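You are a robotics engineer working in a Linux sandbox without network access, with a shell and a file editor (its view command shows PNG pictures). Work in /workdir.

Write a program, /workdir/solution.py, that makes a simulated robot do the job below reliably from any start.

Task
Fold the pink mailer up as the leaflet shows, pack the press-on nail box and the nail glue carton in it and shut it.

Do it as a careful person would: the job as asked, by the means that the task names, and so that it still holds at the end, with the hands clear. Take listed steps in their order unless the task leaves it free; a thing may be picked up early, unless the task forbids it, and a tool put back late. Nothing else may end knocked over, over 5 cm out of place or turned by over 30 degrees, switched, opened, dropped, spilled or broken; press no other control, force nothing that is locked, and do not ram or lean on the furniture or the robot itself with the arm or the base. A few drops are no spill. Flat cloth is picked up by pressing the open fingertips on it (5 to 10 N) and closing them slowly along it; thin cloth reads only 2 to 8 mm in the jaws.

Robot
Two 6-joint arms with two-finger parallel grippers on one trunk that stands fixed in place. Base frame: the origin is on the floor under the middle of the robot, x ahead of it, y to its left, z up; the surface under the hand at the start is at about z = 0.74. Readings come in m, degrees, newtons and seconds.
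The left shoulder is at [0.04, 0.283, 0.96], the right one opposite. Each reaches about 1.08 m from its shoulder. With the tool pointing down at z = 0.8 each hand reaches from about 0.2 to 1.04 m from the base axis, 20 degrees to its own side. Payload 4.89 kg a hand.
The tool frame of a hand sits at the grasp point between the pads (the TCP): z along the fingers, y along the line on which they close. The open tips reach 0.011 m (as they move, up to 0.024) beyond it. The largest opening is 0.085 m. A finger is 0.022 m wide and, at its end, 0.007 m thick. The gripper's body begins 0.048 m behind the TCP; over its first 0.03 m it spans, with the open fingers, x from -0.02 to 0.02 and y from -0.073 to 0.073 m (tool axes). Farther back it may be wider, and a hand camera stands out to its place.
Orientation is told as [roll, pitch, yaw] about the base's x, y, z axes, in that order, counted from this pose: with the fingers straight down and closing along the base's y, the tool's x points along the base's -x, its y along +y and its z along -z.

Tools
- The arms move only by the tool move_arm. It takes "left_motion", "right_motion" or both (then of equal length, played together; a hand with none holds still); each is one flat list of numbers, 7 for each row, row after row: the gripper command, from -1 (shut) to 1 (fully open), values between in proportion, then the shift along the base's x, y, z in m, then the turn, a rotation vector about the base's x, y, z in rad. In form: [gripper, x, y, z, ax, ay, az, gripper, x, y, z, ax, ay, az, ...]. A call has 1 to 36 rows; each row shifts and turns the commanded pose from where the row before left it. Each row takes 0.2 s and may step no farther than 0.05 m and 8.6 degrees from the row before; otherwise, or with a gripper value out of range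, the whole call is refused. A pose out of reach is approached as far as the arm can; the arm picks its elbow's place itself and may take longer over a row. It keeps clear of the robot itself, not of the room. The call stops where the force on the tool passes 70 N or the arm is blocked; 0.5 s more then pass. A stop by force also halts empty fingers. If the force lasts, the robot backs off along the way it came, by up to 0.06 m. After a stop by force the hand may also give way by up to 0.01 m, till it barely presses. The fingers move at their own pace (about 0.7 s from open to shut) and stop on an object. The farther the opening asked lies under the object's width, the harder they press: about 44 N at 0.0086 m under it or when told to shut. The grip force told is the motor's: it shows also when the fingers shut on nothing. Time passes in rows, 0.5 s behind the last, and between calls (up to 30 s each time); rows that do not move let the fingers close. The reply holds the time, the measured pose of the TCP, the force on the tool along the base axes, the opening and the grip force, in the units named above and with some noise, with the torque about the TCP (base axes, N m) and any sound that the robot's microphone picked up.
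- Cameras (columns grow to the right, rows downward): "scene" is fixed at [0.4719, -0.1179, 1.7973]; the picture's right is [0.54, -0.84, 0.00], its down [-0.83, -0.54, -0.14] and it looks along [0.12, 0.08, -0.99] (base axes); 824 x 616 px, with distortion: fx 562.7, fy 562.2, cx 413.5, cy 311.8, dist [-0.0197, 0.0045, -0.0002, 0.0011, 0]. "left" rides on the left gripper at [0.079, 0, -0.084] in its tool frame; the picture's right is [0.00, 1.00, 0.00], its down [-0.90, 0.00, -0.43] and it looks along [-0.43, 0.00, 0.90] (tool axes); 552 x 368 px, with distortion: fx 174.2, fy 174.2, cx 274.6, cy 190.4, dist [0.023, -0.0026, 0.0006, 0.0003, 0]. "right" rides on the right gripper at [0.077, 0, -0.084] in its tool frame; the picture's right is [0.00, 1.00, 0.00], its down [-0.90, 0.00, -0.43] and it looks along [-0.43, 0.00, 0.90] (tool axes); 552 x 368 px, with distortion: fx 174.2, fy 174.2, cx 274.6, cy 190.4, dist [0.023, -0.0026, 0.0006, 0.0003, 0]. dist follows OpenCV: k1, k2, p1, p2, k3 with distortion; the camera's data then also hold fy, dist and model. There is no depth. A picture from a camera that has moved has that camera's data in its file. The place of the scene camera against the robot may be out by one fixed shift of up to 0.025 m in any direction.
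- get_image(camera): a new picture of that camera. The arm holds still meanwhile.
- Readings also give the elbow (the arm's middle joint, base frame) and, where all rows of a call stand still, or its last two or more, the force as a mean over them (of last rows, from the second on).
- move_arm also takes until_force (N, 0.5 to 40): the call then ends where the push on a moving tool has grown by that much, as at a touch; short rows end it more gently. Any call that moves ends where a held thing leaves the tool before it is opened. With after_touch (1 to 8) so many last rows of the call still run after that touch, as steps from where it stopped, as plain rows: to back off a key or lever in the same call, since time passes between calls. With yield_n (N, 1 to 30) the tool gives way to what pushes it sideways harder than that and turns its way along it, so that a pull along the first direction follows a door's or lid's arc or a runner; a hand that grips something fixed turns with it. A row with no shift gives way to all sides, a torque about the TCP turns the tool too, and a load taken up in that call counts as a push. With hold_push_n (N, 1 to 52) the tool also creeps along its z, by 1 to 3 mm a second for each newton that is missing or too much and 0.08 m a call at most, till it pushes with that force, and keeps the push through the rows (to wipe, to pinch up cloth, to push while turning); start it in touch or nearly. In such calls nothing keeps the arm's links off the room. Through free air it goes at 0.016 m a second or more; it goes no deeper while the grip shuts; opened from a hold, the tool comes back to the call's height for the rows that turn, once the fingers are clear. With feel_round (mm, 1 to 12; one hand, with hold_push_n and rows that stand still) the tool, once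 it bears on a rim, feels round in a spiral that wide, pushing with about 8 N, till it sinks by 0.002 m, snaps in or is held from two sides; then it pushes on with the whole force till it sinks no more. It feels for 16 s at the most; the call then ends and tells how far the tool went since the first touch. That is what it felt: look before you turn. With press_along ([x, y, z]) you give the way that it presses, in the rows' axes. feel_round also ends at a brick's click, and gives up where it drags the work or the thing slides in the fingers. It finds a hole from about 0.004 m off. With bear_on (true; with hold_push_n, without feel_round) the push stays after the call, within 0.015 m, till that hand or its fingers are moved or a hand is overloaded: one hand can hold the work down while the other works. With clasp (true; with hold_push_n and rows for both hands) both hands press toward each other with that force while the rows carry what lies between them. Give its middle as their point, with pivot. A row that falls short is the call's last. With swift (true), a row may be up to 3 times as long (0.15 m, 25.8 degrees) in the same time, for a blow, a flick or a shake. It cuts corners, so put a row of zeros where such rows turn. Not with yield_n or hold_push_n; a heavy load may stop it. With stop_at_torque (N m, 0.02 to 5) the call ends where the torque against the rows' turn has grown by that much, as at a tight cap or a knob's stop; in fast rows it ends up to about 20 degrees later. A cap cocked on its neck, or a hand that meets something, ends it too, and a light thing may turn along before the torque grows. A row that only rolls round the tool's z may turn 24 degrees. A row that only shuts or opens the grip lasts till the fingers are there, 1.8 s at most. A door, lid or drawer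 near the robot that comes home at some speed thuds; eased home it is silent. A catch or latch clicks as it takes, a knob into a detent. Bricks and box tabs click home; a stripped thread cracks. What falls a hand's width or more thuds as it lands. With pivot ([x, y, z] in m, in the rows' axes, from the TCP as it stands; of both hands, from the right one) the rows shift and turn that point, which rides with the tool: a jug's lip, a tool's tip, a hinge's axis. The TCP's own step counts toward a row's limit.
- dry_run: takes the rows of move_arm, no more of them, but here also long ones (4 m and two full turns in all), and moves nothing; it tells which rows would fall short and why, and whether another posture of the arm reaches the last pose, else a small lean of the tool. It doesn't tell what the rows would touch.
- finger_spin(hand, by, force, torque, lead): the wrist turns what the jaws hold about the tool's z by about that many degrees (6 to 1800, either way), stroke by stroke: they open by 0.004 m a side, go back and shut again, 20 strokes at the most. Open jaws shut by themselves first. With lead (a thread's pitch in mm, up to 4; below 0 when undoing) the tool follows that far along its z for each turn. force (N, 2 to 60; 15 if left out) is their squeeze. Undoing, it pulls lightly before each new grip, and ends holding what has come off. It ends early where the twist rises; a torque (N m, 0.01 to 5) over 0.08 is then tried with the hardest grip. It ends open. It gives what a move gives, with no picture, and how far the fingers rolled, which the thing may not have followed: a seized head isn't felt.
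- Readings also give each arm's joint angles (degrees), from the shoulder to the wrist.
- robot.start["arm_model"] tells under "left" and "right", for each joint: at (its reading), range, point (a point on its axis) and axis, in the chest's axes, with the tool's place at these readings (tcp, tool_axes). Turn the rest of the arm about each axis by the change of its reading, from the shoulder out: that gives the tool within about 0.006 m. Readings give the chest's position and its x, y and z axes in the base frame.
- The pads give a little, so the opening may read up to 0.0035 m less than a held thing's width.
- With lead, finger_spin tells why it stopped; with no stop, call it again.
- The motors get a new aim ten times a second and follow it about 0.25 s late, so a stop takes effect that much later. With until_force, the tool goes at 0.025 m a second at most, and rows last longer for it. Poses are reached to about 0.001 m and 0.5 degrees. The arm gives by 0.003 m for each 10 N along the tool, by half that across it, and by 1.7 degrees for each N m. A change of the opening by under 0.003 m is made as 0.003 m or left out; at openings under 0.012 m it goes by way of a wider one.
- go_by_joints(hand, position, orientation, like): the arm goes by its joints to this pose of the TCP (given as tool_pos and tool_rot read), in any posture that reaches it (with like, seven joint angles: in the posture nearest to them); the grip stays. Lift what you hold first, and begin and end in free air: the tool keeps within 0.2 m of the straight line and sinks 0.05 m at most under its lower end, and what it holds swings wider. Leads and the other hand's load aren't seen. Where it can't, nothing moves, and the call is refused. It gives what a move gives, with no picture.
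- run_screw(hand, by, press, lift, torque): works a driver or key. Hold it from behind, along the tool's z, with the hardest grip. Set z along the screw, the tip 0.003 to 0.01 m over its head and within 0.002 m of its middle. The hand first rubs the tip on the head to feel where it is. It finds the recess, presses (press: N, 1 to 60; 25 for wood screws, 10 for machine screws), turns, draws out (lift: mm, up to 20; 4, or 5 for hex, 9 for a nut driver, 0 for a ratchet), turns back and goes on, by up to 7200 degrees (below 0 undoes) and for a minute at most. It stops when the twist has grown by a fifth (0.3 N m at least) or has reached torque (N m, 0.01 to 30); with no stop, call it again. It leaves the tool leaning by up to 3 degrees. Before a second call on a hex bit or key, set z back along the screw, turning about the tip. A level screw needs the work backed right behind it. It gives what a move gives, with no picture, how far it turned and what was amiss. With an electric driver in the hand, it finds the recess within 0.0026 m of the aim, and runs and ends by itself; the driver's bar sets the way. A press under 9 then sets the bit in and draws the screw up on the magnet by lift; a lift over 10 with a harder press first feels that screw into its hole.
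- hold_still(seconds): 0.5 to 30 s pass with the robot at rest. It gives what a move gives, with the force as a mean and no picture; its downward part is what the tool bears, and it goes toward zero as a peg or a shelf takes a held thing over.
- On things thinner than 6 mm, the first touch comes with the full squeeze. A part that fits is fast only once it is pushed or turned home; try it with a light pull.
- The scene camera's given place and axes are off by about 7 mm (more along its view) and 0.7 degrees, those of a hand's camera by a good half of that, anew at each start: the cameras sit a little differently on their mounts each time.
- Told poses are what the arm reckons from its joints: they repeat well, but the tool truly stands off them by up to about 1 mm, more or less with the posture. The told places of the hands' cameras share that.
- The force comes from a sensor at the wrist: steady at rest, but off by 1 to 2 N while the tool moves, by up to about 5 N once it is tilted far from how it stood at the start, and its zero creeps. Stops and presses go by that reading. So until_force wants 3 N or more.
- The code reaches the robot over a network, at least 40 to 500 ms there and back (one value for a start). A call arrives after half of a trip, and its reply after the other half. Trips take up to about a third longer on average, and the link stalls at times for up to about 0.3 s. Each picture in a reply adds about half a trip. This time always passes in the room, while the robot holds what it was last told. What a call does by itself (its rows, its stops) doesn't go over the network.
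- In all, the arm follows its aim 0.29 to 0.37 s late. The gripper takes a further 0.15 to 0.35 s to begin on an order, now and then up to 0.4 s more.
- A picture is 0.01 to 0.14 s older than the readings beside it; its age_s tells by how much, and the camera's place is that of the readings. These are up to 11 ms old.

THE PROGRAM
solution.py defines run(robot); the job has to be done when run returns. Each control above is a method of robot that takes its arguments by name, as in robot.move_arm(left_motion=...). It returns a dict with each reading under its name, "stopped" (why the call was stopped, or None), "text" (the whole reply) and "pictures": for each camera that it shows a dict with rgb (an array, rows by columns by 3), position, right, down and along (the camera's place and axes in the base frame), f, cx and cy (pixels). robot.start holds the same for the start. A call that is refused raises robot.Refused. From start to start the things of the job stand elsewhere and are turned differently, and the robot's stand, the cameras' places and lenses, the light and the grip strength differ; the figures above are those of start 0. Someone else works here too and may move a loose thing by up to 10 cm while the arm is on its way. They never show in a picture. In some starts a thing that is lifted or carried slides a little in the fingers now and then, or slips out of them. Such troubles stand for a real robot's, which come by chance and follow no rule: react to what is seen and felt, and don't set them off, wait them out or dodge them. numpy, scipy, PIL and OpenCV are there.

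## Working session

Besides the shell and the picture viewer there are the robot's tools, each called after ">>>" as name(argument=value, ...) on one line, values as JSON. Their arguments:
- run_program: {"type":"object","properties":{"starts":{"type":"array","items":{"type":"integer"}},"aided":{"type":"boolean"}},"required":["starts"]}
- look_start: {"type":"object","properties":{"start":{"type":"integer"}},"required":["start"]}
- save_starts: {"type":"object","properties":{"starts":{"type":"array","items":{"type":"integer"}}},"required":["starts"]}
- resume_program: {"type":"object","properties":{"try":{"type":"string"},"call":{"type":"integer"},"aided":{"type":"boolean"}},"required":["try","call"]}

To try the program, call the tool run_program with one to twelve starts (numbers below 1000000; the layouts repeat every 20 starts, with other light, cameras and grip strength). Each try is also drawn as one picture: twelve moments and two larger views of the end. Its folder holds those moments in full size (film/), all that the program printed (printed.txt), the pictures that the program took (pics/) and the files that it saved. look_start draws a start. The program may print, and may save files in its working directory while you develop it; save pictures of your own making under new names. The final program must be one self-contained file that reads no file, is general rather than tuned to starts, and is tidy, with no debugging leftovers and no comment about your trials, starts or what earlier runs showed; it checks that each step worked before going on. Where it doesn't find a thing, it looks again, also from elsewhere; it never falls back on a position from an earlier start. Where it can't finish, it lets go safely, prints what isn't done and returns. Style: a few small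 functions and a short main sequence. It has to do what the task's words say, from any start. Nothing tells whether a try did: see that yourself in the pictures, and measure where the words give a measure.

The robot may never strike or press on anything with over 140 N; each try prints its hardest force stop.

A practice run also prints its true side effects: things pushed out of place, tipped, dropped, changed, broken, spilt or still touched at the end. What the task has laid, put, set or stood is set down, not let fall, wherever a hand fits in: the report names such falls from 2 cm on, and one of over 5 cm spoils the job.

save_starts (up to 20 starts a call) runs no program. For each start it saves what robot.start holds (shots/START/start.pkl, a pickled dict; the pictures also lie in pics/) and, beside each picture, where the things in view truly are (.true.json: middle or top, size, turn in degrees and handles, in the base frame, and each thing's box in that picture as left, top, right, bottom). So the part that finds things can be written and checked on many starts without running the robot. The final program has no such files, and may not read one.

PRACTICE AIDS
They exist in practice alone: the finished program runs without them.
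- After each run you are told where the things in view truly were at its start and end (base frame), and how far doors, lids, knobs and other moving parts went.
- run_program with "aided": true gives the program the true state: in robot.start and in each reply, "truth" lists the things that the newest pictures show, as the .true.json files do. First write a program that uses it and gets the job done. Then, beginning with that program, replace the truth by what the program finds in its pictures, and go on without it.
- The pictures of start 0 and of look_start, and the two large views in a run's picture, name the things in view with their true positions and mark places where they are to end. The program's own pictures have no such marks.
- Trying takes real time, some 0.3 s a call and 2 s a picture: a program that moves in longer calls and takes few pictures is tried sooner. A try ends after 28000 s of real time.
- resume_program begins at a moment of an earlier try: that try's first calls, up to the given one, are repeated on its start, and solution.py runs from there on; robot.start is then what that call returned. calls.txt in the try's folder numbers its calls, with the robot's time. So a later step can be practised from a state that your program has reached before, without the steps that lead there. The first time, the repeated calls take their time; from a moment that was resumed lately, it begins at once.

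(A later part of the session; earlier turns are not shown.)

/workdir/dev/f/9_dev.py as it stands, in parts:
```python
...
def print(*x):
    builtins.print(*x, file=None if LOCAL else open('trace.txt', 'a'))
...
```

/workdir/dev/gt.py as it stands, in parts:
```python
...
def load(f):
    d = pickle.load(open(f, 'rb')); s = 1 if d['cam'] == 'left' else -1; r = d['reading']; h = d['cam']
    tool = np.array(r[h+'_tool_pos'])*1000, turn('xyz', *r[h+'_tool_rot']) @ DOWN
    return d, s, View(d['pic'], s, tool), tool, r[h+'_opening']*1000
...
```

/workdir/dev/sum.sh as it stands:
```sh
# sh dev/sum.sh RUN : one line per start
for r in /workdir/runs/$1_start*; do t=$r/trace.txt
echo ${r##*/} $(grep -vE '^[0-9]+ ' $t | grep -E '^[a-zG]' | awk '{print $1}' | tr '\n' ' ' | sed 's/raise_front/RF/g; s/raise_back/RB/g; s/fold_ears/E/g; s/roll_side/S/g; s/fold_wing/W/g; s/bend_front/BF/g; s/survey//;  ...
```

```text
truly, at the start (base frame, m): pink mailer middle [0.426, -0.022, 0.741], turned -86.0 degrees; press-on nail box middle [0.494, 0.344, 0.748], turned -94.0 degrees; pink mailer inside top [0.43, -0.022, 0.743], turned -86.0 degrees; nail glue carton middle [0.451, -0.345, 0.748], turned 81.0 degrees; pink mailer left lid wing middle [0.584, 0.094, 0.741], turned to 0.0 degrees (shut 90.0, open 0.0); leaflet middle [0.816, 0.028, 0.873], turned -79.0 degrees; pink mailer left back ear middle [0.5, 0.098, 0.741], turned to 0.0 degrees (shut 90.0, open 0.0); pink mailer right lid wing middle [0.6, -0.113, 0.741], turned to 0.0 degrees (shut 90.0, open 0.0); pink mailer left inner wall middle [0.412, 0.166, 0.741], turned to 0.0 degrees (shut 90.0, open 0.0); pink mailer right inner wall middle [0.441, -0.21, 0.741], turned to 0.0 degrees (shut 90.0, open 0.0); pink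 mailer tuck flap middle [0.669, -0.004, 0.741], turned to -0.0 degrees (shut 90.0, open 0.0); pink mailer left wall top middle [0.415, 0.133, 0.741], turned to 0.0 degrees (shut 90.0, open 0.0); pink mailer right back ear middle [0.517, -0.129, 0.741], turned to 0.0 degrees (shut 90.0, open 0.0); pink mailer lid middle [0.591, -0.009, 0.741], turned to -0.0 degrees (shut 90.0, open 0.0); pink mailer left outer wall middle [0.417, 0.101, 0.741], turned to -0.0 degrees (shut 90.0, open 0.0); pink mailer right wall top middle [0.438, -0.177, 0.741], turned to 0.0 degrees (shut 90.0, open 0.0)
truly, at the end (base frame, m): pink mailer right wall top middle [0.495, -0.078, 0.801], turned to 88.3 degrees (shut 90.0, open 0.0); pink mailer left wall top middle [0.502, 0.102, 0.8], turned to 92.7 degrees (shut 90.0, open 0.0); pink mailer right lid wing middle [0.496, -0.069, 0.777], turned to 92.0 degrees (shut 90.0, open 0.0); pink mailer left lid wing middle [0.503, 0.094, 0.777], turned to 91.5 degrees (shut 90.0, open 0.0); pink mailer right outer wall middle [0.495, -0.081, 0.771], turned to 89.5 degrees (shut 90.0, open 0.0); pink mailer right inner wall middle [0.495, -0.074, 0.772], turned to 91.0 degrees (shut 90.0, open 0.0); pink mailer left outer wall middle [0.502, 0.106, 0.771], turned to 89.5 degrees (shut 90.0, open 0.0); pink mailer left inner wall middle [0.502, 0.099, 0.771], turned to 86.6 degrees (shut 90.0, open 0.0); pink mailer lid middle [0.499, 0.012, 0.798], turned to 91.3 degrees (shut 90.0, open 0.0); pink mailer front wall middle [0.444, 0.015, 0.771], turned to 89.2 degrees (shut 90.0, open 0.0); pink mailer tuck flap middle [0.447, 0.014, 0.77], turned to 88.3 degrees (shut 90.0, open 0.0); pink mailer back wall middle [0.552, 0.01, 0.771],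 turned to 91.2 degrees (shut 90.0, open 0.0); leaflet middle [0.816, 0.028, 0.873], turned -79.0 degrees
truly, parts that move: pink mailer left lid wing turns from 90 (shut) to 0 (open) degrees: 0 at the start, 0 to 172 on the way, 91.5 at the end; pink mailer left back ear turns from 90 (shut) to 0 (open) degrees: 0 at the start, 0 to 90 on the way, 89.5 at the end; pink mailer right lid wing turns from 90 (shut) to 0 (open) degrees: 0 at the start, -4 to 172 on the way, 92 at the end; pink mailer left inner wall turns from 90 (shut) to 0 (open) degrees: 0 at the start, 0 to 115.8 on the way, 86.6 at the end; pink mailer right inner wall turns from 90 (shut) to 0 (open) degrees: 0 at the start, 0 to 110 on the way, 91 at the end; pink mailer tuck flap turns from 90 (shut) to 0 (open) degrees: -0 at the start, -3.2 to 111.9 on the way, 88.3 at the end; pink mailer left wall top turns from 90 (shut) to 0 (open) degrees: 0 at the start, 0 to 95.3 on the way, 92.7 at the end; pink mailer right back ear turns from 90 (shut) to 0 (open) degrees: 0 at the start, 0 to 90 on the way, 89.5 at the end

start 30: the program ran to its end; ended at 554 s after 226 calls; force stops 0; side effects: none; picture: runs/037_start30/film.png
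truly, at the start (base frame, m): pink mailer middle [0.534, -0.061, 0.741], turned -112.0 degrees; press-on nail box middle [0.635, 0.271, 0.748], turned 26.0 degrees; pink mailer inside top [0.538, -0.063, 0.743], turned -112.0 degrees; nail glue carton middle [0.57, -0.374, 0.748], turned 16.0 degrees; pink mailer right inner wall middle [0.463, -0.235, 0.741], turned to 0.0 degrees (shut 90.0, open 0.0); pink mailer right wall top middle [0.475, -0.205, 0.741], turned to 0.0 degrees (shut 90.0, open 0.0); pink mailer right back ear middle [0.567, -0.197, 0.741], turned to 0.0 degrees (shut 90.0, open 0.0); pink mailer left inner wall middle [0.605, 0.113, 0.741], turned to 0.0 degrees (shut 90.0, open 0.0); pink mailer right outer wall middle [0.487, -0.175, 0.741], turned to -0.0 degrees (shut 90.0, open 0.0); pink mailer left wall top middle [0.593, 0.083, 0.741], turned to 0.0 degrees (shut 90.0, open 0.0); pink mailer right lid wing middle [0.648, -0.22, 0.741], turned to 0.0 degrees (shut 90.0, open 0.0); pink mailer left outer wall middle [0.581, 0.053, 0.741], turned to -0.0 degrees (shut 90.0, open 0.0); pink mailer left back ear middle [0.653, 0.013, 0.741], turned to 0.0 degrees (shut 90.0, open 0.0); pink mailer right front ear middle [0.415, -0.135, 0.741], turned to -0.0 degrees (shut 90.0, open 0.0); pink mailer left front ear middle [0.501, 0.075, 0.741], turned to -0.0 degrees (shut 90.0, open 0.0); pink mailer back wall middle [0.611, -0.093, 0.741], turned to -0.0 degrees (shut 90.0, open 0.0)
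truly, at the end (base frame, m): pink mailer right wall top middle [0.495, -0.133, 0.801], turned to 87.4 degrees (shut 90.0, open 0.0); pink mailer left wall top middle [0.507, 0.047, 0.8], turned to 93.5 degrees (shut 90.0, open 0.0); pink mailer right lid wing middle [0.496, -0.124, 0.777], turned to 91.8 degrees (shut 90.0, open 0.0); pink mailer left lid wing middle [0.507, 0.038, 0.777], turned to 91.9 degrees (shut 90.0, open 0.0); pink mailer right outer wall middle [0.495, -0.136, 0.771], turned to 89.5 degrees (shut 90.0, open 0.0); pink mailer right inner wall middle [0.495, -0.129, 0.772], turned to 91.9 degrees (shut 90.0, open 0.0); pink mailer left outer wall middle [0.507, 0.051, 0.771], turned to 89.5 degrees (shut 90.0, open 0.0); pink mailer left inner wall middle [0.506, 0.044, 0.771], turned to 85.8 degrees (shut 90.0, open 0.0); pink mailer lid middle [0.501, -0.043, 0.798], turned to 91.3 degrees (shut 90.0, open 0.0); pink mailer front wall middle [0.447, -0.039, 0.771], turned to 89.2 degrees (shut 90.0, open 0.0); pink mailer tuck flap middle [0.45, -0.039, 0.77], turned to 88.3 degrees (shut 90.0, open 0.0); pink mailer back wall middle [0.554, -0.046, 0.771], turned to 91.2 degrees (shut 90.0, open 0.0)
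truly, parts that move: pink mailer right inner wall turns from 90 (shut) to 0 (open) degrees: 0 at the start, 0 to 109.6 on the way, 91.9 at the end; pink mailer right wall top turns from 90 (shut) to 0 (open) degrees: 0 at the start, 0 to 98.9 on the way, 87.4 at the end; pink mailer right back ear turns from 90 (shut) to 0 (open) degrees: 0 at the start, 0 to 89.8 on the way, 89.5 at the end; pink mailer left inner wall turns from 90 (shut) to 0 (open) degrees: 0 at the start, 0 to 109.5 on the way, 85.8 at the end; pink mailer right outer wall turns from 90 (shut) to 0 (open) degrees: -0 at the start, -0 to 90.3 on the way, 89.5 at the end; pink mailer left wall top turns from 90 (shut) to 0 (open) degrees: 0 at the start, 0 to 99.1 on the way, 93.5 at the end; pink mailer right lid wing turns from 90 (shut) to 0 (open) degrees: 0 at the start, 0 to 172 on the way, 91.8 at the end; pink mailer left outer wall turns from 90 (shut) to 0 (open) degrees: -0 at the start, -0 to 90.4 on the way, 89.5 at the end

start 32: the program ran to its end; ended at 643 s after 281 calls; force stops 0; side effects: none; picture: runs/037_start32/film.png
truly, at the start (base frame, m): pink mailer middle [0.54, 0.089, 0.741], turned -75.0 degrees; press-on nail box middle [0.607, 0.443, 0.748], turned 168.0 degrees; pink mailer inside top [0.544, 0.09, 0.743], turned -75.0 degrees; nail glue carton middle [0.607, -0.286, 0.748], turned -69.0 degrees; pink mailer right inner wall middle [0.59, -0.093, 0.741], turned to 0.0 degrees (shut 90.0, open 0.0); pink mailer right wall top middle [0.581, -0.062, 0.741], turned to 0.0 degrees (shut 90.0, open 0.0); pink mailer right front ear middle [0.491, -0.043, 0.741], turned to -0.0 degrees (shut 90.0, open 0.0); pink mailer right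 outer wall middle [0.572, -0.03, 0.741], turned to -0.0 degrees (shut 90.0, open 0.0); pink mailer right back ear middle [0.649, 0.001, 0.741], turned to 0.0 degrees (shut 90.0, open 0.0); pink mailer front wall middle [0.46, 0.067, 0.741], turned to 0.0 degrees (shut 90.0, open 0.0); pink mailer left lid wing middle [0.672, 0.233, 0.741], turned to 0.0 degrees (shut 90.0, open 0.0); pink mailer left inner wall middle [0.49, 0.27, 0.741], turned to 0.0 degrees (shut 90.0, open 0.0); pink mailer right lid wing middle [0.727, 0.033, 0.741], turned to 0.0 degrees (shut 90.0, open 0.0); pink mailer left back ear middle [0.589, 0.22, 0.741], turned to 0.0 degrees (shut 90.0, open 0.0); pink mailer back wall middle [0.62, 0.111, 0.741], turned to -0.0 degrees (shut 90.0, open 0.0); pink mailer left wall top middle [0.498, 0.239, 0.741], turned to 0.0 degrees (shut 90.0, open 0.0)
truly, at the end (base frame, m): pink mailer middle [0.517, 0.086, 0.741], turned -94.0 degrees; press-on nail box middle [0.515, 0.112, 0.751], turned 85.0 degrees; pink mailer inside top [0.521, 0.086, 0.743], turned -94.0 degrees; nail glue carton middle [0.52, 0.037, 0.751], turned -5.0 degrees; pink mailer tuck flap middle [0.597, 0.08, 0.929], turned to -0.3 degrees (shut 90.0, open 0.0); pink mailer right lid wing middle [0.554, 0.001, 0.857], turned to 90.8 degrees (shut 90.0, open 0.0); pink mailer left lid wing middle [0.567, 0.164, 0.857], turned to 90.7 degrees (shut 90.0, open 0.0); pink mailer lid middle [0.582, 0.081, 0.852], turned to -10.4 degrees (shut 90.0, open 0.0); pink mailer right wall top middle [0.51, -0.004, 0.801], turned to 85.6 degrees (shut 90.0, open 0.0); pink mailer left wall top middle [0.524, 0.176, 0.8], turned to 91.2 degrees (shut 90.0, open 0.0); pink mailer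 right outer wall middle [0.51, -0.007, 0.771], turned to 89.5 degrees (shut 90.0, open 0.0); pink mailer right inner wall middle [0.511, 0.0, 0.772], turned to 93.7 degrees (shut 90.0, open 0.0); pink mailer left outer wall middle [0.525, 0.179, 0.771], turned to 89.5 degrees (shut 90.0, open 0.0); pink mailer left inner wall middle [0.524, 0.172, 0.771], turned to 88.1 degrees (shut 90.0, open 0.0); pink mailer front wall middle [0.463, 0.09, 0.771], turned to 89.4 degrees (shut 90.0, open 0.0); pink mailer back wall middle [0.572, 0.082, 0.771], turned to 89.5 degrees (shut 90.0, open 0.0)
truly, parts that move: pink mailer right inner wall turns from 90 (shut) to 0 (open) degrees: 0 at the start, 0 to 108.4 on the way, 93.7 at the end; pink mailer right wall top turns from 90 (shut) to 0 (open) degrees: 0 at the start, 0 to 99 on the way, 85.6 at the end; pink mailer right front ear turns from 90 (shut) to 0 (open) degrees: -0 at the start, -0 to 90 on the way, 89.5 at the end; pink mailer right outer wall turns from 90 (shut) to 0 (open) degrees: -0 at the start, -0 to 90.4 on the way, 89.5 at the end; pink mailer right back ear turns from 90 (shut) to 0 (open) degrees: 0 at the start, 0 to 90 on the way, 89.5 at the end; pink mailer front wall turns from 90 (shut) to 0 (open) degrees: 0 at the start, 0 to 130.3 on the way, 89.4 at the end; pink mailer left lid wing turns from 90 (shut) to 0 (open) degrees: 0 at the start, 0 to 172 on the way, 90.7 at the end; pink mailer left inner wall turns from 90 (shut) to 0 (open) degrees: 0 at the start, 0 to 118.5 on the way, 88.1 at the end

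start 34: the program ran to its end; ended at 643 s after 256 calls; force stops 0; side effects: none; picture: runs/037_start34/film.png
truly, at the start (base frame, m): pink mailer middle [0.563, 0.069, 0.741], turned -109.0 degrees; press-on nail box middle [0.64, 0.359, 0.748], turned 20.0 degrees; pink mailer inside top [0.567, 0.068, 0.743], turned -109.0 degrees; nail glue carton middle [0.629, -0.221, 0.748], turned -159.0 degrees; pink mailer left inner wall middle [0.624, 0.247, 0.741], turned to 0.0 degrees (shut 90.0, open 0.0); pink mailer left wall top middle [0.614, 0.216, 0.741], turned to 0.0 degrees (shut 90.0, open 0.0); pink mailer left outer wall middle [0.603, 0.185, 0.741], turned to -0.0 degrees (shut 90.0, open 0.0); pink mailer left front ear middle [0.522, 0.203, 0.741], turned to -0.0 degrees (shut 90.0, open 0.0); pink mailer left back ear middle [0.678, 0.15, 0.741], turned to 0.0 degrees (shut 90.0, open 0.0); pink mailer right inner wall middle [0.502, -0.109, 0.741], turned to 0.0 degrees (shut 90.0, open 0.0); pink mailer right wall top middle [0.513, -0.079, 0.741], turned to 0.0 degrees (shut 90.0, open 0.0); pink mailer right outer wall middle [0.523, -0.047, 0.741], turned to -0.0 degrees (shut 90.0, open 0.0); pink mailer right back ear middle [0.604, -0.065, 0.741], turned to 0.0 degrees (shut 90.0, open 0.0); pink mailer right lid wing middle [0.687, -0.083, 0.741], turned to 0.0 degrees (shut 90.0, open 0.0); pink mailer right front ear middle [0.449, -0.012, 0.741], turned to -0.0 degrees (shut 90.0, open 0.0); pink mailer left lid wing middle [0.754, 0.113, 0.741], turned to 0.0 degrees (shut 90.0, open 0.0)
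truly, at the end (base frame, m): pink mailer middle [0.505, 0.069, 0.741], turned -93.0 degrees; pink mailer right wall top middle [0.5, -0.021, 0.801], turned to 84.7 degrees (shut 90.0, open 0.0); pink mailer left wall top middle [0.51, 0.159, 0.8], turned to 93.5 degrees (shut 90.0, open 0.0); pink mailer right lid wing middle [0.501, -0.012, 0.777], turned to 91.8 degrees (shut 90.0, open 0.0); pink mailer left lid wing middle [0.51, 0.15, 0.777], turned to 92.1 degrees (shut 90.0, open 0.0); pink mailer right inner wall middle [0.5, -0.017, 0.772], turned to 94.6 degrees (shut 90.0, open 0.0); pink mailer right outer wall middle [0.5, -0.024, 0.771], turned to 89.5 degrees (shut 90.0, open 0.0); pink mailer left outer wall middle [0.51, 0.162, 0.771], turned to 89.5 degrees (shut 90.0, open 0.0); pink mailer left inner wall middle [0.51, 0.155, 0.771], turned to 85.8 degrees (shut 90.0, open 0.0); pink mailer lid middle [0.505, 0.069, 0.798], turned to 91.3 degrees (shut 90.0, open 0.0); pink mailer front wall middle [0.451, 0.072, 0.771], turned to 89.2 degrees (shut 90.0, open 0.0); pink mailer tuck flap middle [0.454, 0.072, 0.77], turned to 88.3 degrees (shut 90.0, open 0.0); pink mailer back wall middle [0.558, 0.066, 0.771], turned to 91.2 degrees (shut 90.0, open 0.0)
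truly, parts that move: pink mailer left inner wall turns from 90 (shut) to 0 (open) degrees: 0 at the start, 0 to 110.7 on the way, 85.8 at the end; pink mailer left wall top turns from 90 (shut) to 0 (open) degrees: 0 at the start, 0 to 97.9 on the way, 93.5 at the end; pink mailer left outer wall turns from 90 (shut) to 0 (open) degrees: -0 at the start, -0 to 90.3 on the way, 89.5 at the end; pink mailer left front ear turns from 90 (shut) to 0 (open) degrees: -0 at the start, -0 to 89.8 on the way, 89.5 at the end; pink mailer left back ear turns from 90 (shut) to 0 (open) degrees: 0 at the start, 0 to 89.8 on the way, 89.5 at the end; pink mailer right inner wall turns from 90 (shut) to 0 (open) degrees: 0 at the start, 0 to 108.3 on the way, 94.6 at the end; pink mailer right wall top turns from 90 (shut) to 0 (open) degrees: 0 at the start, 0 to 99 on the way, 84.7 at the end; pink mailer right outer wall turns from 90 (shut) to 0 (open) degrees: -0 at the start, -0 to 90.4 on the way, 89.5 at the end

start 35: the program ran to its end; ended at 522 s after 220 calls; force stops 0; side effects: none; picture: runs/037_start35/film.png
truly, at the start (base frame, m): pink mailer middle [0.538, -0.01, 0.741], turned -81.0 degrees; press-on nail box middle [0.645, 0.308, 0.748], turned 52.0 degrees; pink mailer inside top [0.542, -0.009, 0.743], turned -81.0 degrees; nail glue carton middle [0.54, -0.301, 0.748], turned -116.0 degrees; pink mailer right inner wall middle [0.568, -0.195, 0.741], turned to 0.0 degrees (shut 90.0, open 0.0); pink mailer right wall top middle [0.563, -0.163, 0.741], turned to 0.0 degrees (shut 90.0, open 0.0); pink mailer right outer wall middle [0.558, -0.131, 0.741], turned to -0.0 degrees (shut 90.0, open 0.0); pink mailer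 right back ear middle [0.637, -0.108, 0.741], turned to 0.0 degrees (shut 90.0, open 0.0); pink mailer right front ear middle [0.475, -0.135, 0.741], turned to -0.0 degrees (shut 90.0, open 0.0); pink mailer right lid wing middle [0.719, -0.085, 0.741], turned to 0.0 degrees (shut 90.0, open 0.0); pink mailer left inner wall middle [0.508, 0.176, 0.741], turned to 0.0 degrees (shut 90.0, open 0.0); pink mailer left back ear middle [0.601, 0.116, 0.741], turned to 0.0 degrees (shut 90.0, open 0.0); pink mailer left lid wing middle [0.685, 0.119, 0.741], turned to 0.0 degrees (shut 90.0, open 0.0); pink mailer left wall top middle [0.513, 0.144, 0.741], turned to 0.0 degrees (shut 90.0, open 0.0); pink mailer left outer wall middle [0.518, 0.112, 0.741], turned to -0.0 degrees (shut 90.0, open 0.0); pink mailer back wall middle [0.621, 0.004, 0.741], turned to -0.0 degrees (shut 90.0, open 0.0)
truly, at the end (base frame, m): pink mailer right wall top middle [0.498, -0.081, 0.8], turned to 92.8 degrees (shut 90.0, open 0.0); pink mailer left wall top middle [0.502, 0.099, 0.8], turned to 91.9 degrees (shut 90.0, open 0.0); pink mailer right lid wing middle [0.499, -0.073, 0.777], turned to 91.2 degrees (shut 90.0, open 0.0); pink mailer left lid wing middle [0.503, 0.09, 0.777], turned to 91.5 degrees (shut 90.0, open 0.0); pink mailer right outer wall middle [0.498, -0.085, 0.771], turned to 89.5 degrees (shut 90.0, open 0.0); pink mailer right inner wall middle [0.498, -0.078, 0.771], turned to 86.5 degrees (shut 90.0, open 0.0); pink mailer left outer wall middle [0.502, 0.102, 0.771], turned to 89.5 degrees (shut 90.0, open 0.0); pink mailer left inner wall middle [0.502, 0.095, 0.771], turned to 87.4 degrees (shut 90.0, open 0.0); pink mailer lid middle [0.5, 0.009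, 0.798], turned to 91.3 degrees (shut 90.0, open 0.0); pink mailer front wall middle [0.446, 0.01, 0.771], turned to 89.2 degrees (shut 90.0, open 0.0); pink mailer tuck flap middle [0.449, 0.01, 0.77], turned to 88.3 degrees (shut 90.0, open 0.0); pink mailer back wall middle [0.553, 0.007, 0.771], turned to 91.2 degrees (shut 90.0, open 0.0)
truly, parts that move: pink mailer right inner wall turns from 90 (shut) to 0 (open) degrees: 0 at the start, 0 to 107.1 on the way, 86.5 at the end; pink mailer right wall top turns from 90 (shut) to 0 (open) degrees: 0 at the start, 0 to 98.4 on the way, 92.8 at the end; pink mailer right outer wall turns from 90 (shut) to 0 (open) degrees: -0 at the start, -0 to 90.5 on the way, 89.5 at the end; pink mailer right back ear turns from 90 (shut) to 0 (open) degrees: 0 at the start, 0 to 92.6 on the way, 89.5 at the end; pink mailer right front ear turns from 90 (shut) to 0 (open) degrees: -0 at the start, -0 to 92.6 on the way, 89.5 at the end; pink mailer right lid wing turns from 90 (shut) to 0 (open) degrees: 0 at the start, -3.2 to 172 on the way, 91.2 at the end; pink mailer left inner wall turns from 90 (shut) to 0 (open) degrees: 0 at the start, 0 to 117 on the way, 87.4 at the end; pink mailer left back ear turns from 90 (shut) to 0 (open) degrees: 0 at the start, 0 to 90 on the way, 89.5 at the end

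start 44: the program ran to its end; ended at 538 s after 221 calls; force stops 0; side effects: none; picture: runs/037_start44/film.png
truly, at the start (base frame, m): pink mailer middle [0.514, -0.122, 0.741], turned -41.0 degrees; press-on nail box middle [0.584, 0.261, 0.748], turned -110.0 degrees; pink mailer inside top [0.517, -0.119, 0.743], turned -41.0 degrees; nail glue carton middle [0.556, -0.379, 0.748], turned -64.0 degrees; pink mailer left lid wing middle [0.545, 0.071, 0.741], turned to 0.0 degrees (shut 90.0, open 0.0); pink mailer left back ear middle [0.482, 0.014, 0.741], turned to 0.0 degrees (shut 90.0, open 0.0); pink mailer lid middle [0.623, 0.003, 0.741], turned to -0.0 degrees (shut 90.0, open 0.0); pink mailer tuck flap middle [0.674, 0.062, 0.741], turned to -0.0 degrees (shut 90.0, open 0.0); pink mailer back wall middle [0.569, -0.059, 0.741], turned to -0.0 degrees (shut 90.0, open 0.0); pink mailer left outer wall middle [0.421, -0.042, 0.741], turned to -0.0 degrees (shut 90.0, open 0.0); pink mailer left wall top middle [0.396, -0.02, 0.741], turned to 0.0 degrees (shut 90.0, open 0.0); pink mailer left inner wall middle [0.372, 0.001, 0.741], turned to 0.0 degrees (shut 90.0, open 0.0); pink mailer right lid wing middle [0.701, -0.065, 0.741], turned to 0.0 degrees (shut 90.0, open 0.0); pink mailer right front ear middle [0.547, -0.259, 0.741], turned to -0.0 degrees (shut 90.0, open 0.0); pink mailer right inner wall middle [0.657, -0.245, 0.741], turned to 0.0 degrees (shut 90.0, open 0.0); pink mailer right wall top middle [0.632, -0.224, 0.741], turned to 0.0 degrees (shut 90.0, open 0.0)
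truly, at the end (base frame, m): pink mailer left wall top middle [0.506, 0.037, 0.8], turned to 93.7 degrees (shut 90.0, open 0.0); pink mailer right wall top middle [0.507, -0.143, 0.801], turned to 80.0 degrees (shut 90.0, open 0.0); pink mailer left lid wing middle [0.507, 0.029, 0.777], turned to 91.1 degrees (shut 90.0, open 0.0); pink mailer right lid wing middle [0.508, -0.135, 0.777], turned to 91.1 degrees (shut 90.0, open 0.0); pink mailer left outer wall middle [0.506, 0.041, 0.771], turned to 89.5 degrees (shut 90.0, open 0.0); pink mailer left inner wall middle [0.506, 0.033, 0.771], turned to 85.6 degrees (shut 90.0, open 0.0); pink mailer right inner wall middle [0.507, -0.139, 0.773], turned to 99.2 degrees (shut 90.0, open 0.0); pink mailer right outer wall middle [0.507, -0.147, 0.771], turned to 89.6 degrees (shut 90.0, open 0.0); pink mailer lid middle [0.507, -0.053, 0.798], turned to 91.3 degrees (shut 90.0, open 0.0); pink mailer front wall middle [0.452, -0.053, 0.771], turned to 89.2 degrees (shut 90.0, open 0.0); pink mailer tuck flap middle [0.455, -0.053, 0.77], turned to 88.2 degrees (shut 90.0, open 0.0); pink mailer back wall middle [0.56, -0.053, 0.771], turned to 91.2 degrees (shut 90.0, open 0.0)
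truly, parts that move: pink mailer left lid wing turns from 90 (shut) to 0 (open) degrees: 0 at the start, -2.8 to 172 on the way, 91.1 at the end; pink mailer left back ear turns from 90 (shut) to 0 (open) degrees: 0 at the start, 0 to 89.9 on the way, 89.5 at the end; pink mailer lid turns from 90 (shut) to 0 (open) degrees: -0 at the start, -33.9 to 91.3 on the way, 91.3 at the end; pink mailer tuck flap turns from 90 (shut) to 0 (open) degrees: -0 at the start, -1.1 to 114 on the way, 88.2 at the end; pink mailer back wall turns from 90 (shut) to 0 (open) degrees: -0 at the start, -0 to 124.6 on the way, 91.2 at the end; pink mailer left outer wall turns from 90 (shut) to 0 (open) degrees: -0 at the start, -0 to 90.4 on the way, 89.5 at the end; pink mailer left wall top turns from 90 (shut) to 0 (open) degrees: 0 at the start, 0 to 99.2 on the way, 93.7 at the end; pink mailer left inner wall turns from 90 (shut) to 0 (open) degrees: 0 at the start, 0 to 109.8 on the way, 85.6 at the end
```

```bash
cd /workdir; cp dev/f/3_steps.py dev/steps_037.py; sh dev/sum.sh 037; grep -vE '^[0-9]+ ' runs/037_start32/trace.txt | sed -n '/^pack1/,$p' | cut -c1-260
```

```text
037_start13 RF .. S1. S1 S1 S-1 OK | T | press:444 press:444 | short 0 thud 0 [3,50,0] z20 [-2,22,90] z20 q0.89
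037_start21 RF RF .. S-1. S-1 S1 OK | F F F T | press:444 press:444 | short 0 thud 0 [7,50,-1] z20 [3,19,-87] z28 tilt10 q0.88
037_start22 RF .. S1. S1 S-1 OK | T | press:444 lock_side:689 | short 0 thud 0 [3,50,-1] z20 [-2,25,-89] z20 q0.85
037_start23 RF .. S-1. S-1 S1 OK | T | lock_side:689 press:444 | short 0 thud 0 [4,52,0] z20 [-2,23,-87] z20 q0.90
037_start26 RF RF .. S1. S1 S1 S-1 OK | F F F F F T | press:444 press:444 | short 0 thud 0 [-4,48,-0] z20 [-7,24,89] z20 q0.90
037_start30 RF .. S-1. S-1 S1 OK | F T | press:444 press:444 | short 0 thud 0 [4,52,-0] z20 [-0,23,-90] z20 q0.87
037_start32 RF .. S1. S1 S1 S-1 lean_lid pack-1 pack1 W1 W-1 shut: shut shut: shut shut: shut shut: shut shut: shut shut: shut Gave | T | press:444 lock_side:689 | short 0 thud 0 [8,48,-0] z20 [-3,25,87] z20 q0.92
037_start34 RF RF .. S1. S1 S-1 OK | F F F F F T | press:444 press:444 | short 0 thud 0 [4,50,-1] z20 [-2,23,89] z20 q0.91
037_start35 RF .. S1. S1 S-1 OK | T | press:444 lock_side:689 | short 0 thud 0 [4,50,-0] z20 [-0,24,-87] z20 q0.91
037_start37 RF .. S1. S1 S-1 OK | F T | lock_side:689 lock_side:691 | short 0 thud 0 [4,52,-0] z20 [-0,28,-90] z20 q0.90
037_start39 RF .. S-1. S-1 S-1. S-1 S1 OK shut. shut. shut | T | press:444 press:444 | short 0 thud 0 [1,51,0] z20 [-4,24,-87] z20 q0.89
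037_start44 RF .. S-1. S-1 S1 OK | F T | press:444 lock_side:691 | short 0 thud 0 [1,55,-1] z20 [1,24,88] z20 q0.89
pack1 c216 p42 t485 513,88,-4 q0.94 [-0.2 +0.8 -0.2]
fold_wing1 c224 p44 t507 515,87,-4 q0.93 [-0.4 +1.3 -0.2] lW90
fold_wing-1 c232 p46 t527 517,87,-4 q0.94 [+0.1 +1.4 -0.5] rW89
 STOP 234 pin:448 stopped in row 4 (right hand): the arm was blocked (forearm on something outside); the com
shut: stopped in row 4 (right hand): the arm was blocked (forearm on something outside); the commanded pose is now the measured one
shut c239 p48 t545 517,87,-4 q0.92 [+0.3 +1.1 -0.4]
 STOP 242 pin:450 stopped in row 3 (right hand): the arm was blocked (forearm on something outside); the com
shut: stopped in row 3 (right hand): the arm was blocked (forearm on something outside); the commanded pose is now the measured one
shut c247 p50 t563 517,87,-4 q0.93 [+0.0 +1.2 -0.4]
 STOP 250 pin:450 stopped in row 3 (right hand): the arm was blocked (forearm on something outside); the com
shut: stopped in row 3 (right hand): the arm was blocked (forearm on something outside); the commanded pose is now the measured one
shut c255 p52 t582 517,87,-4 q0.93 [-0.0 +1.2 -0.3]
 STOP 258 pin:450 stopped in row 3 (right hand): the arm was blocked (forearm on something outside); the com
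shut: stopped in row 3 (right hand): the arm was blocked (forearm on something outside); the commanded pose is now the measured one
shut c263 p54 t600 517,87,-4 q0.92 [-0.1 +1.2 -0.4]
 STOP 266 pin:450 stopped in row 3 (right hand): the arm was blocked (forearm on something outside); the com
shut: stopped in row 3 (right hand): the arm was blocked (forearm on something outside); the commanded pose is now the measured one
shut c271 p56 t619 517,87,-4 q0.93 [+0.0 +1.0 -0.4]
 STOP 274 pin:450 stopped in row 4 (right hand): the arm was blocked (forearm on something outside); the com
shut: stopped in row 4 (right hand): the arm was blocked (forearm on something outside); the commanded pose is now the measured one
shut c279 p58 t637 517,87,-4 q0.93 [+0.0 +1.0 -0.4]
Gave up: shut did not work. Not done: shut, press_lid
```

View /workdir/runs/037_start32/film.png

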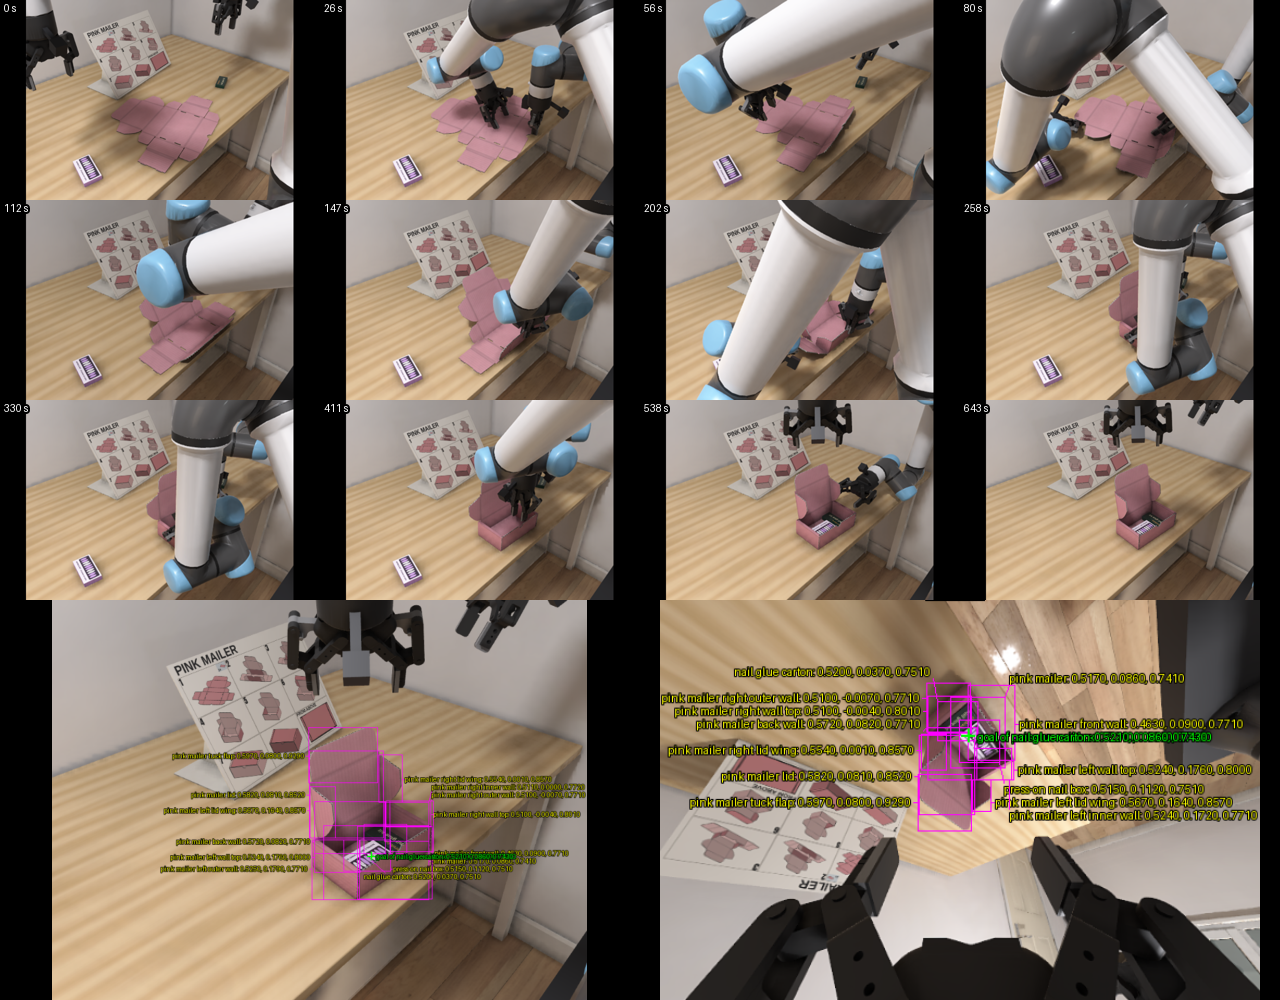

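```bash
cd /workdir; python3 - <<'E'
import pickle, glob, numpy as np
for r in sorted(glob.glob('runs/037_start*')):
    fs = sorted(glob.glob(r+'/log*_shut_*.pkl'))
    d = pickle.load(open(fs[0], 'rb')); R = d['reading']; h = 'right' if d['cam'] == 'left' else 'left'
    print(r[-7:], len(fs), 'holder', h, R[h+'_tool_pos'], 'elbow', R[h+'_elbow'], np.round(R[h+'_joint angles']).astype(int).tolist())
E
awk '$1+0>=233 && $1+0<=243 && /^[0-9]/' runs/037_start32/trace.txt | cut -c1-200
```

```text
start13 3 holder right [0.5113, -0.0889, 0.8148] elbow [0.3241, -0.4361, 1.293] [-5, 38, 0, 127, 134, 14, 58]
start21 3 holder left [0.4948, 0.0473, 0.8136] elbow [0.37, 0.412, 1.25] [0, 47, 0, 129, 177, 11, 90]
start22 3 holder right [0.5028, -0.0942, 0.814] elbow [0.327, -0.4407, 1.2901] [-6, 39, 0, 130, 144, 13, 64]
start23 3 holder left [0.5132, 0.0701, 0.8139] elbow [0.3329, 0.4251, 1.286] [-3, 40, 0, 125, 138, 13, 62]
start26 3 holder right [0.4932, -0.0856, 0.8144] elbow [0.3451, -0.438, 1.275] [-5, 42, 0, 133, 162, 12, 77]
start30 3 holder left [0.5064, 0.0593, 0.8127] elbow [0.3379, 0.4189, 1.2821] [-1, 41, 0, 126, 143, 12, 66]
start32 12 holder right [0.4749, -0.0269, 0.9844] elbow [0.0871, -0.4, 1.384] [25, 4, 0, 119, 145, 78, -21]
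start34 3 holder right [0.4956, -0.0307, 0.8145] elbow [0.406, -0.398, 1.2068] [2, 54, 0, 126, 209, 13, 118]
start35 3 holder right [0.4964, -0.0897, 0.8137] elbow [0.3379, -0.4399, 1.2809] [-6, 41, 0, 133, 156, 12, 72]
start37 3 holder right [0.5626, -0.0376, 0.8143] elbow [0.3852, -0.4061, 1.234] [1, 50, 0, 118, 174, 11, 97]
start39 7 holder left [0.4889, 0.083, 0.814] elbow [0.3309, 0.4351, 1.287] [-5, 40, 0, 132, 149, 12, 67]
start44 3 holder left [0.5077, 0.0439, 0.8139] elbow [0.3759, 0.4099, 1.2439] [1, 48, 0, 127, 180, 11, 94]
233 shut:927 t533.6 | F[0,1,0] o85.2 g0 | F[5,3,2] o85.2 g0
234 pin:448 t535.8 | F[0,1,-1] o85.2 g0 | F[5,3,2] o85.2 g0 the right forearm leant on something, up to 43 N hardest press of base, trunk or arm so far: 43 N stops so far: 1 stopped in row 4 (right ha
235 back_off:971 t538.0 | F[0,0,-1] o85.2 g0 | F[5,3,2] o85.2 g0 hardest press of base, trunk or arm so far: 43 N stops so far: 1
236 back_off:971 t540.5 | F[0,1,0] o85.2 g0 | F[5,2,2] o85.2 g0 hardest press of base, trunk or arm so far: 43 N stops so far: 1
237 views_from:393 t544.9 | F[0,1,0] o85.2 g0 | F[2,0,0] o85.2 g0 hardest press of base, trunk or arm so far: 43 N stops so far: 1
240 shut:927 t551.0 | F[0,0,0] o85.2 g0 | F[5,2,2] o85.2 g0 hardest press of base, trunk or arm so far: 43 N stops so far: 1
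241 pin:448 t552.5 | F[0,0,0] o85.2 g0 | F[5,2,2] o85.2 g0 the right forearm leant on something, up to 32 N hardest press of base, trunk or arm so far: 43 N stops so far: 1
242 pin:450 t554.3 | F[0,0,0] o85.2 g0 | F[5,2,2] o85.2 g0 the right forearm leant on something, up to 77 N hardest press of base, trunk or arm so far: 76 N stops so far: 2 stopped in row 3 (right han
243 back_off:971 t556.5 | F[0,1,-1] o85.2 g0 | F[5,2,2] o85.2 g0 hardest press of base, trunk or arm so far: 76 N stops so far: 2
```

```bash
cd /workdir; wc -l dev/f/*.py
```

```text
   37 dev/f/0_head.py
  229 dev/f/1_see.py
  163 dev/f/2_move.py
  514 dev/f/3_steps.py
   56 dev/f/4_main.py
   74 dev/f/9_dev.py
 1073 total
```

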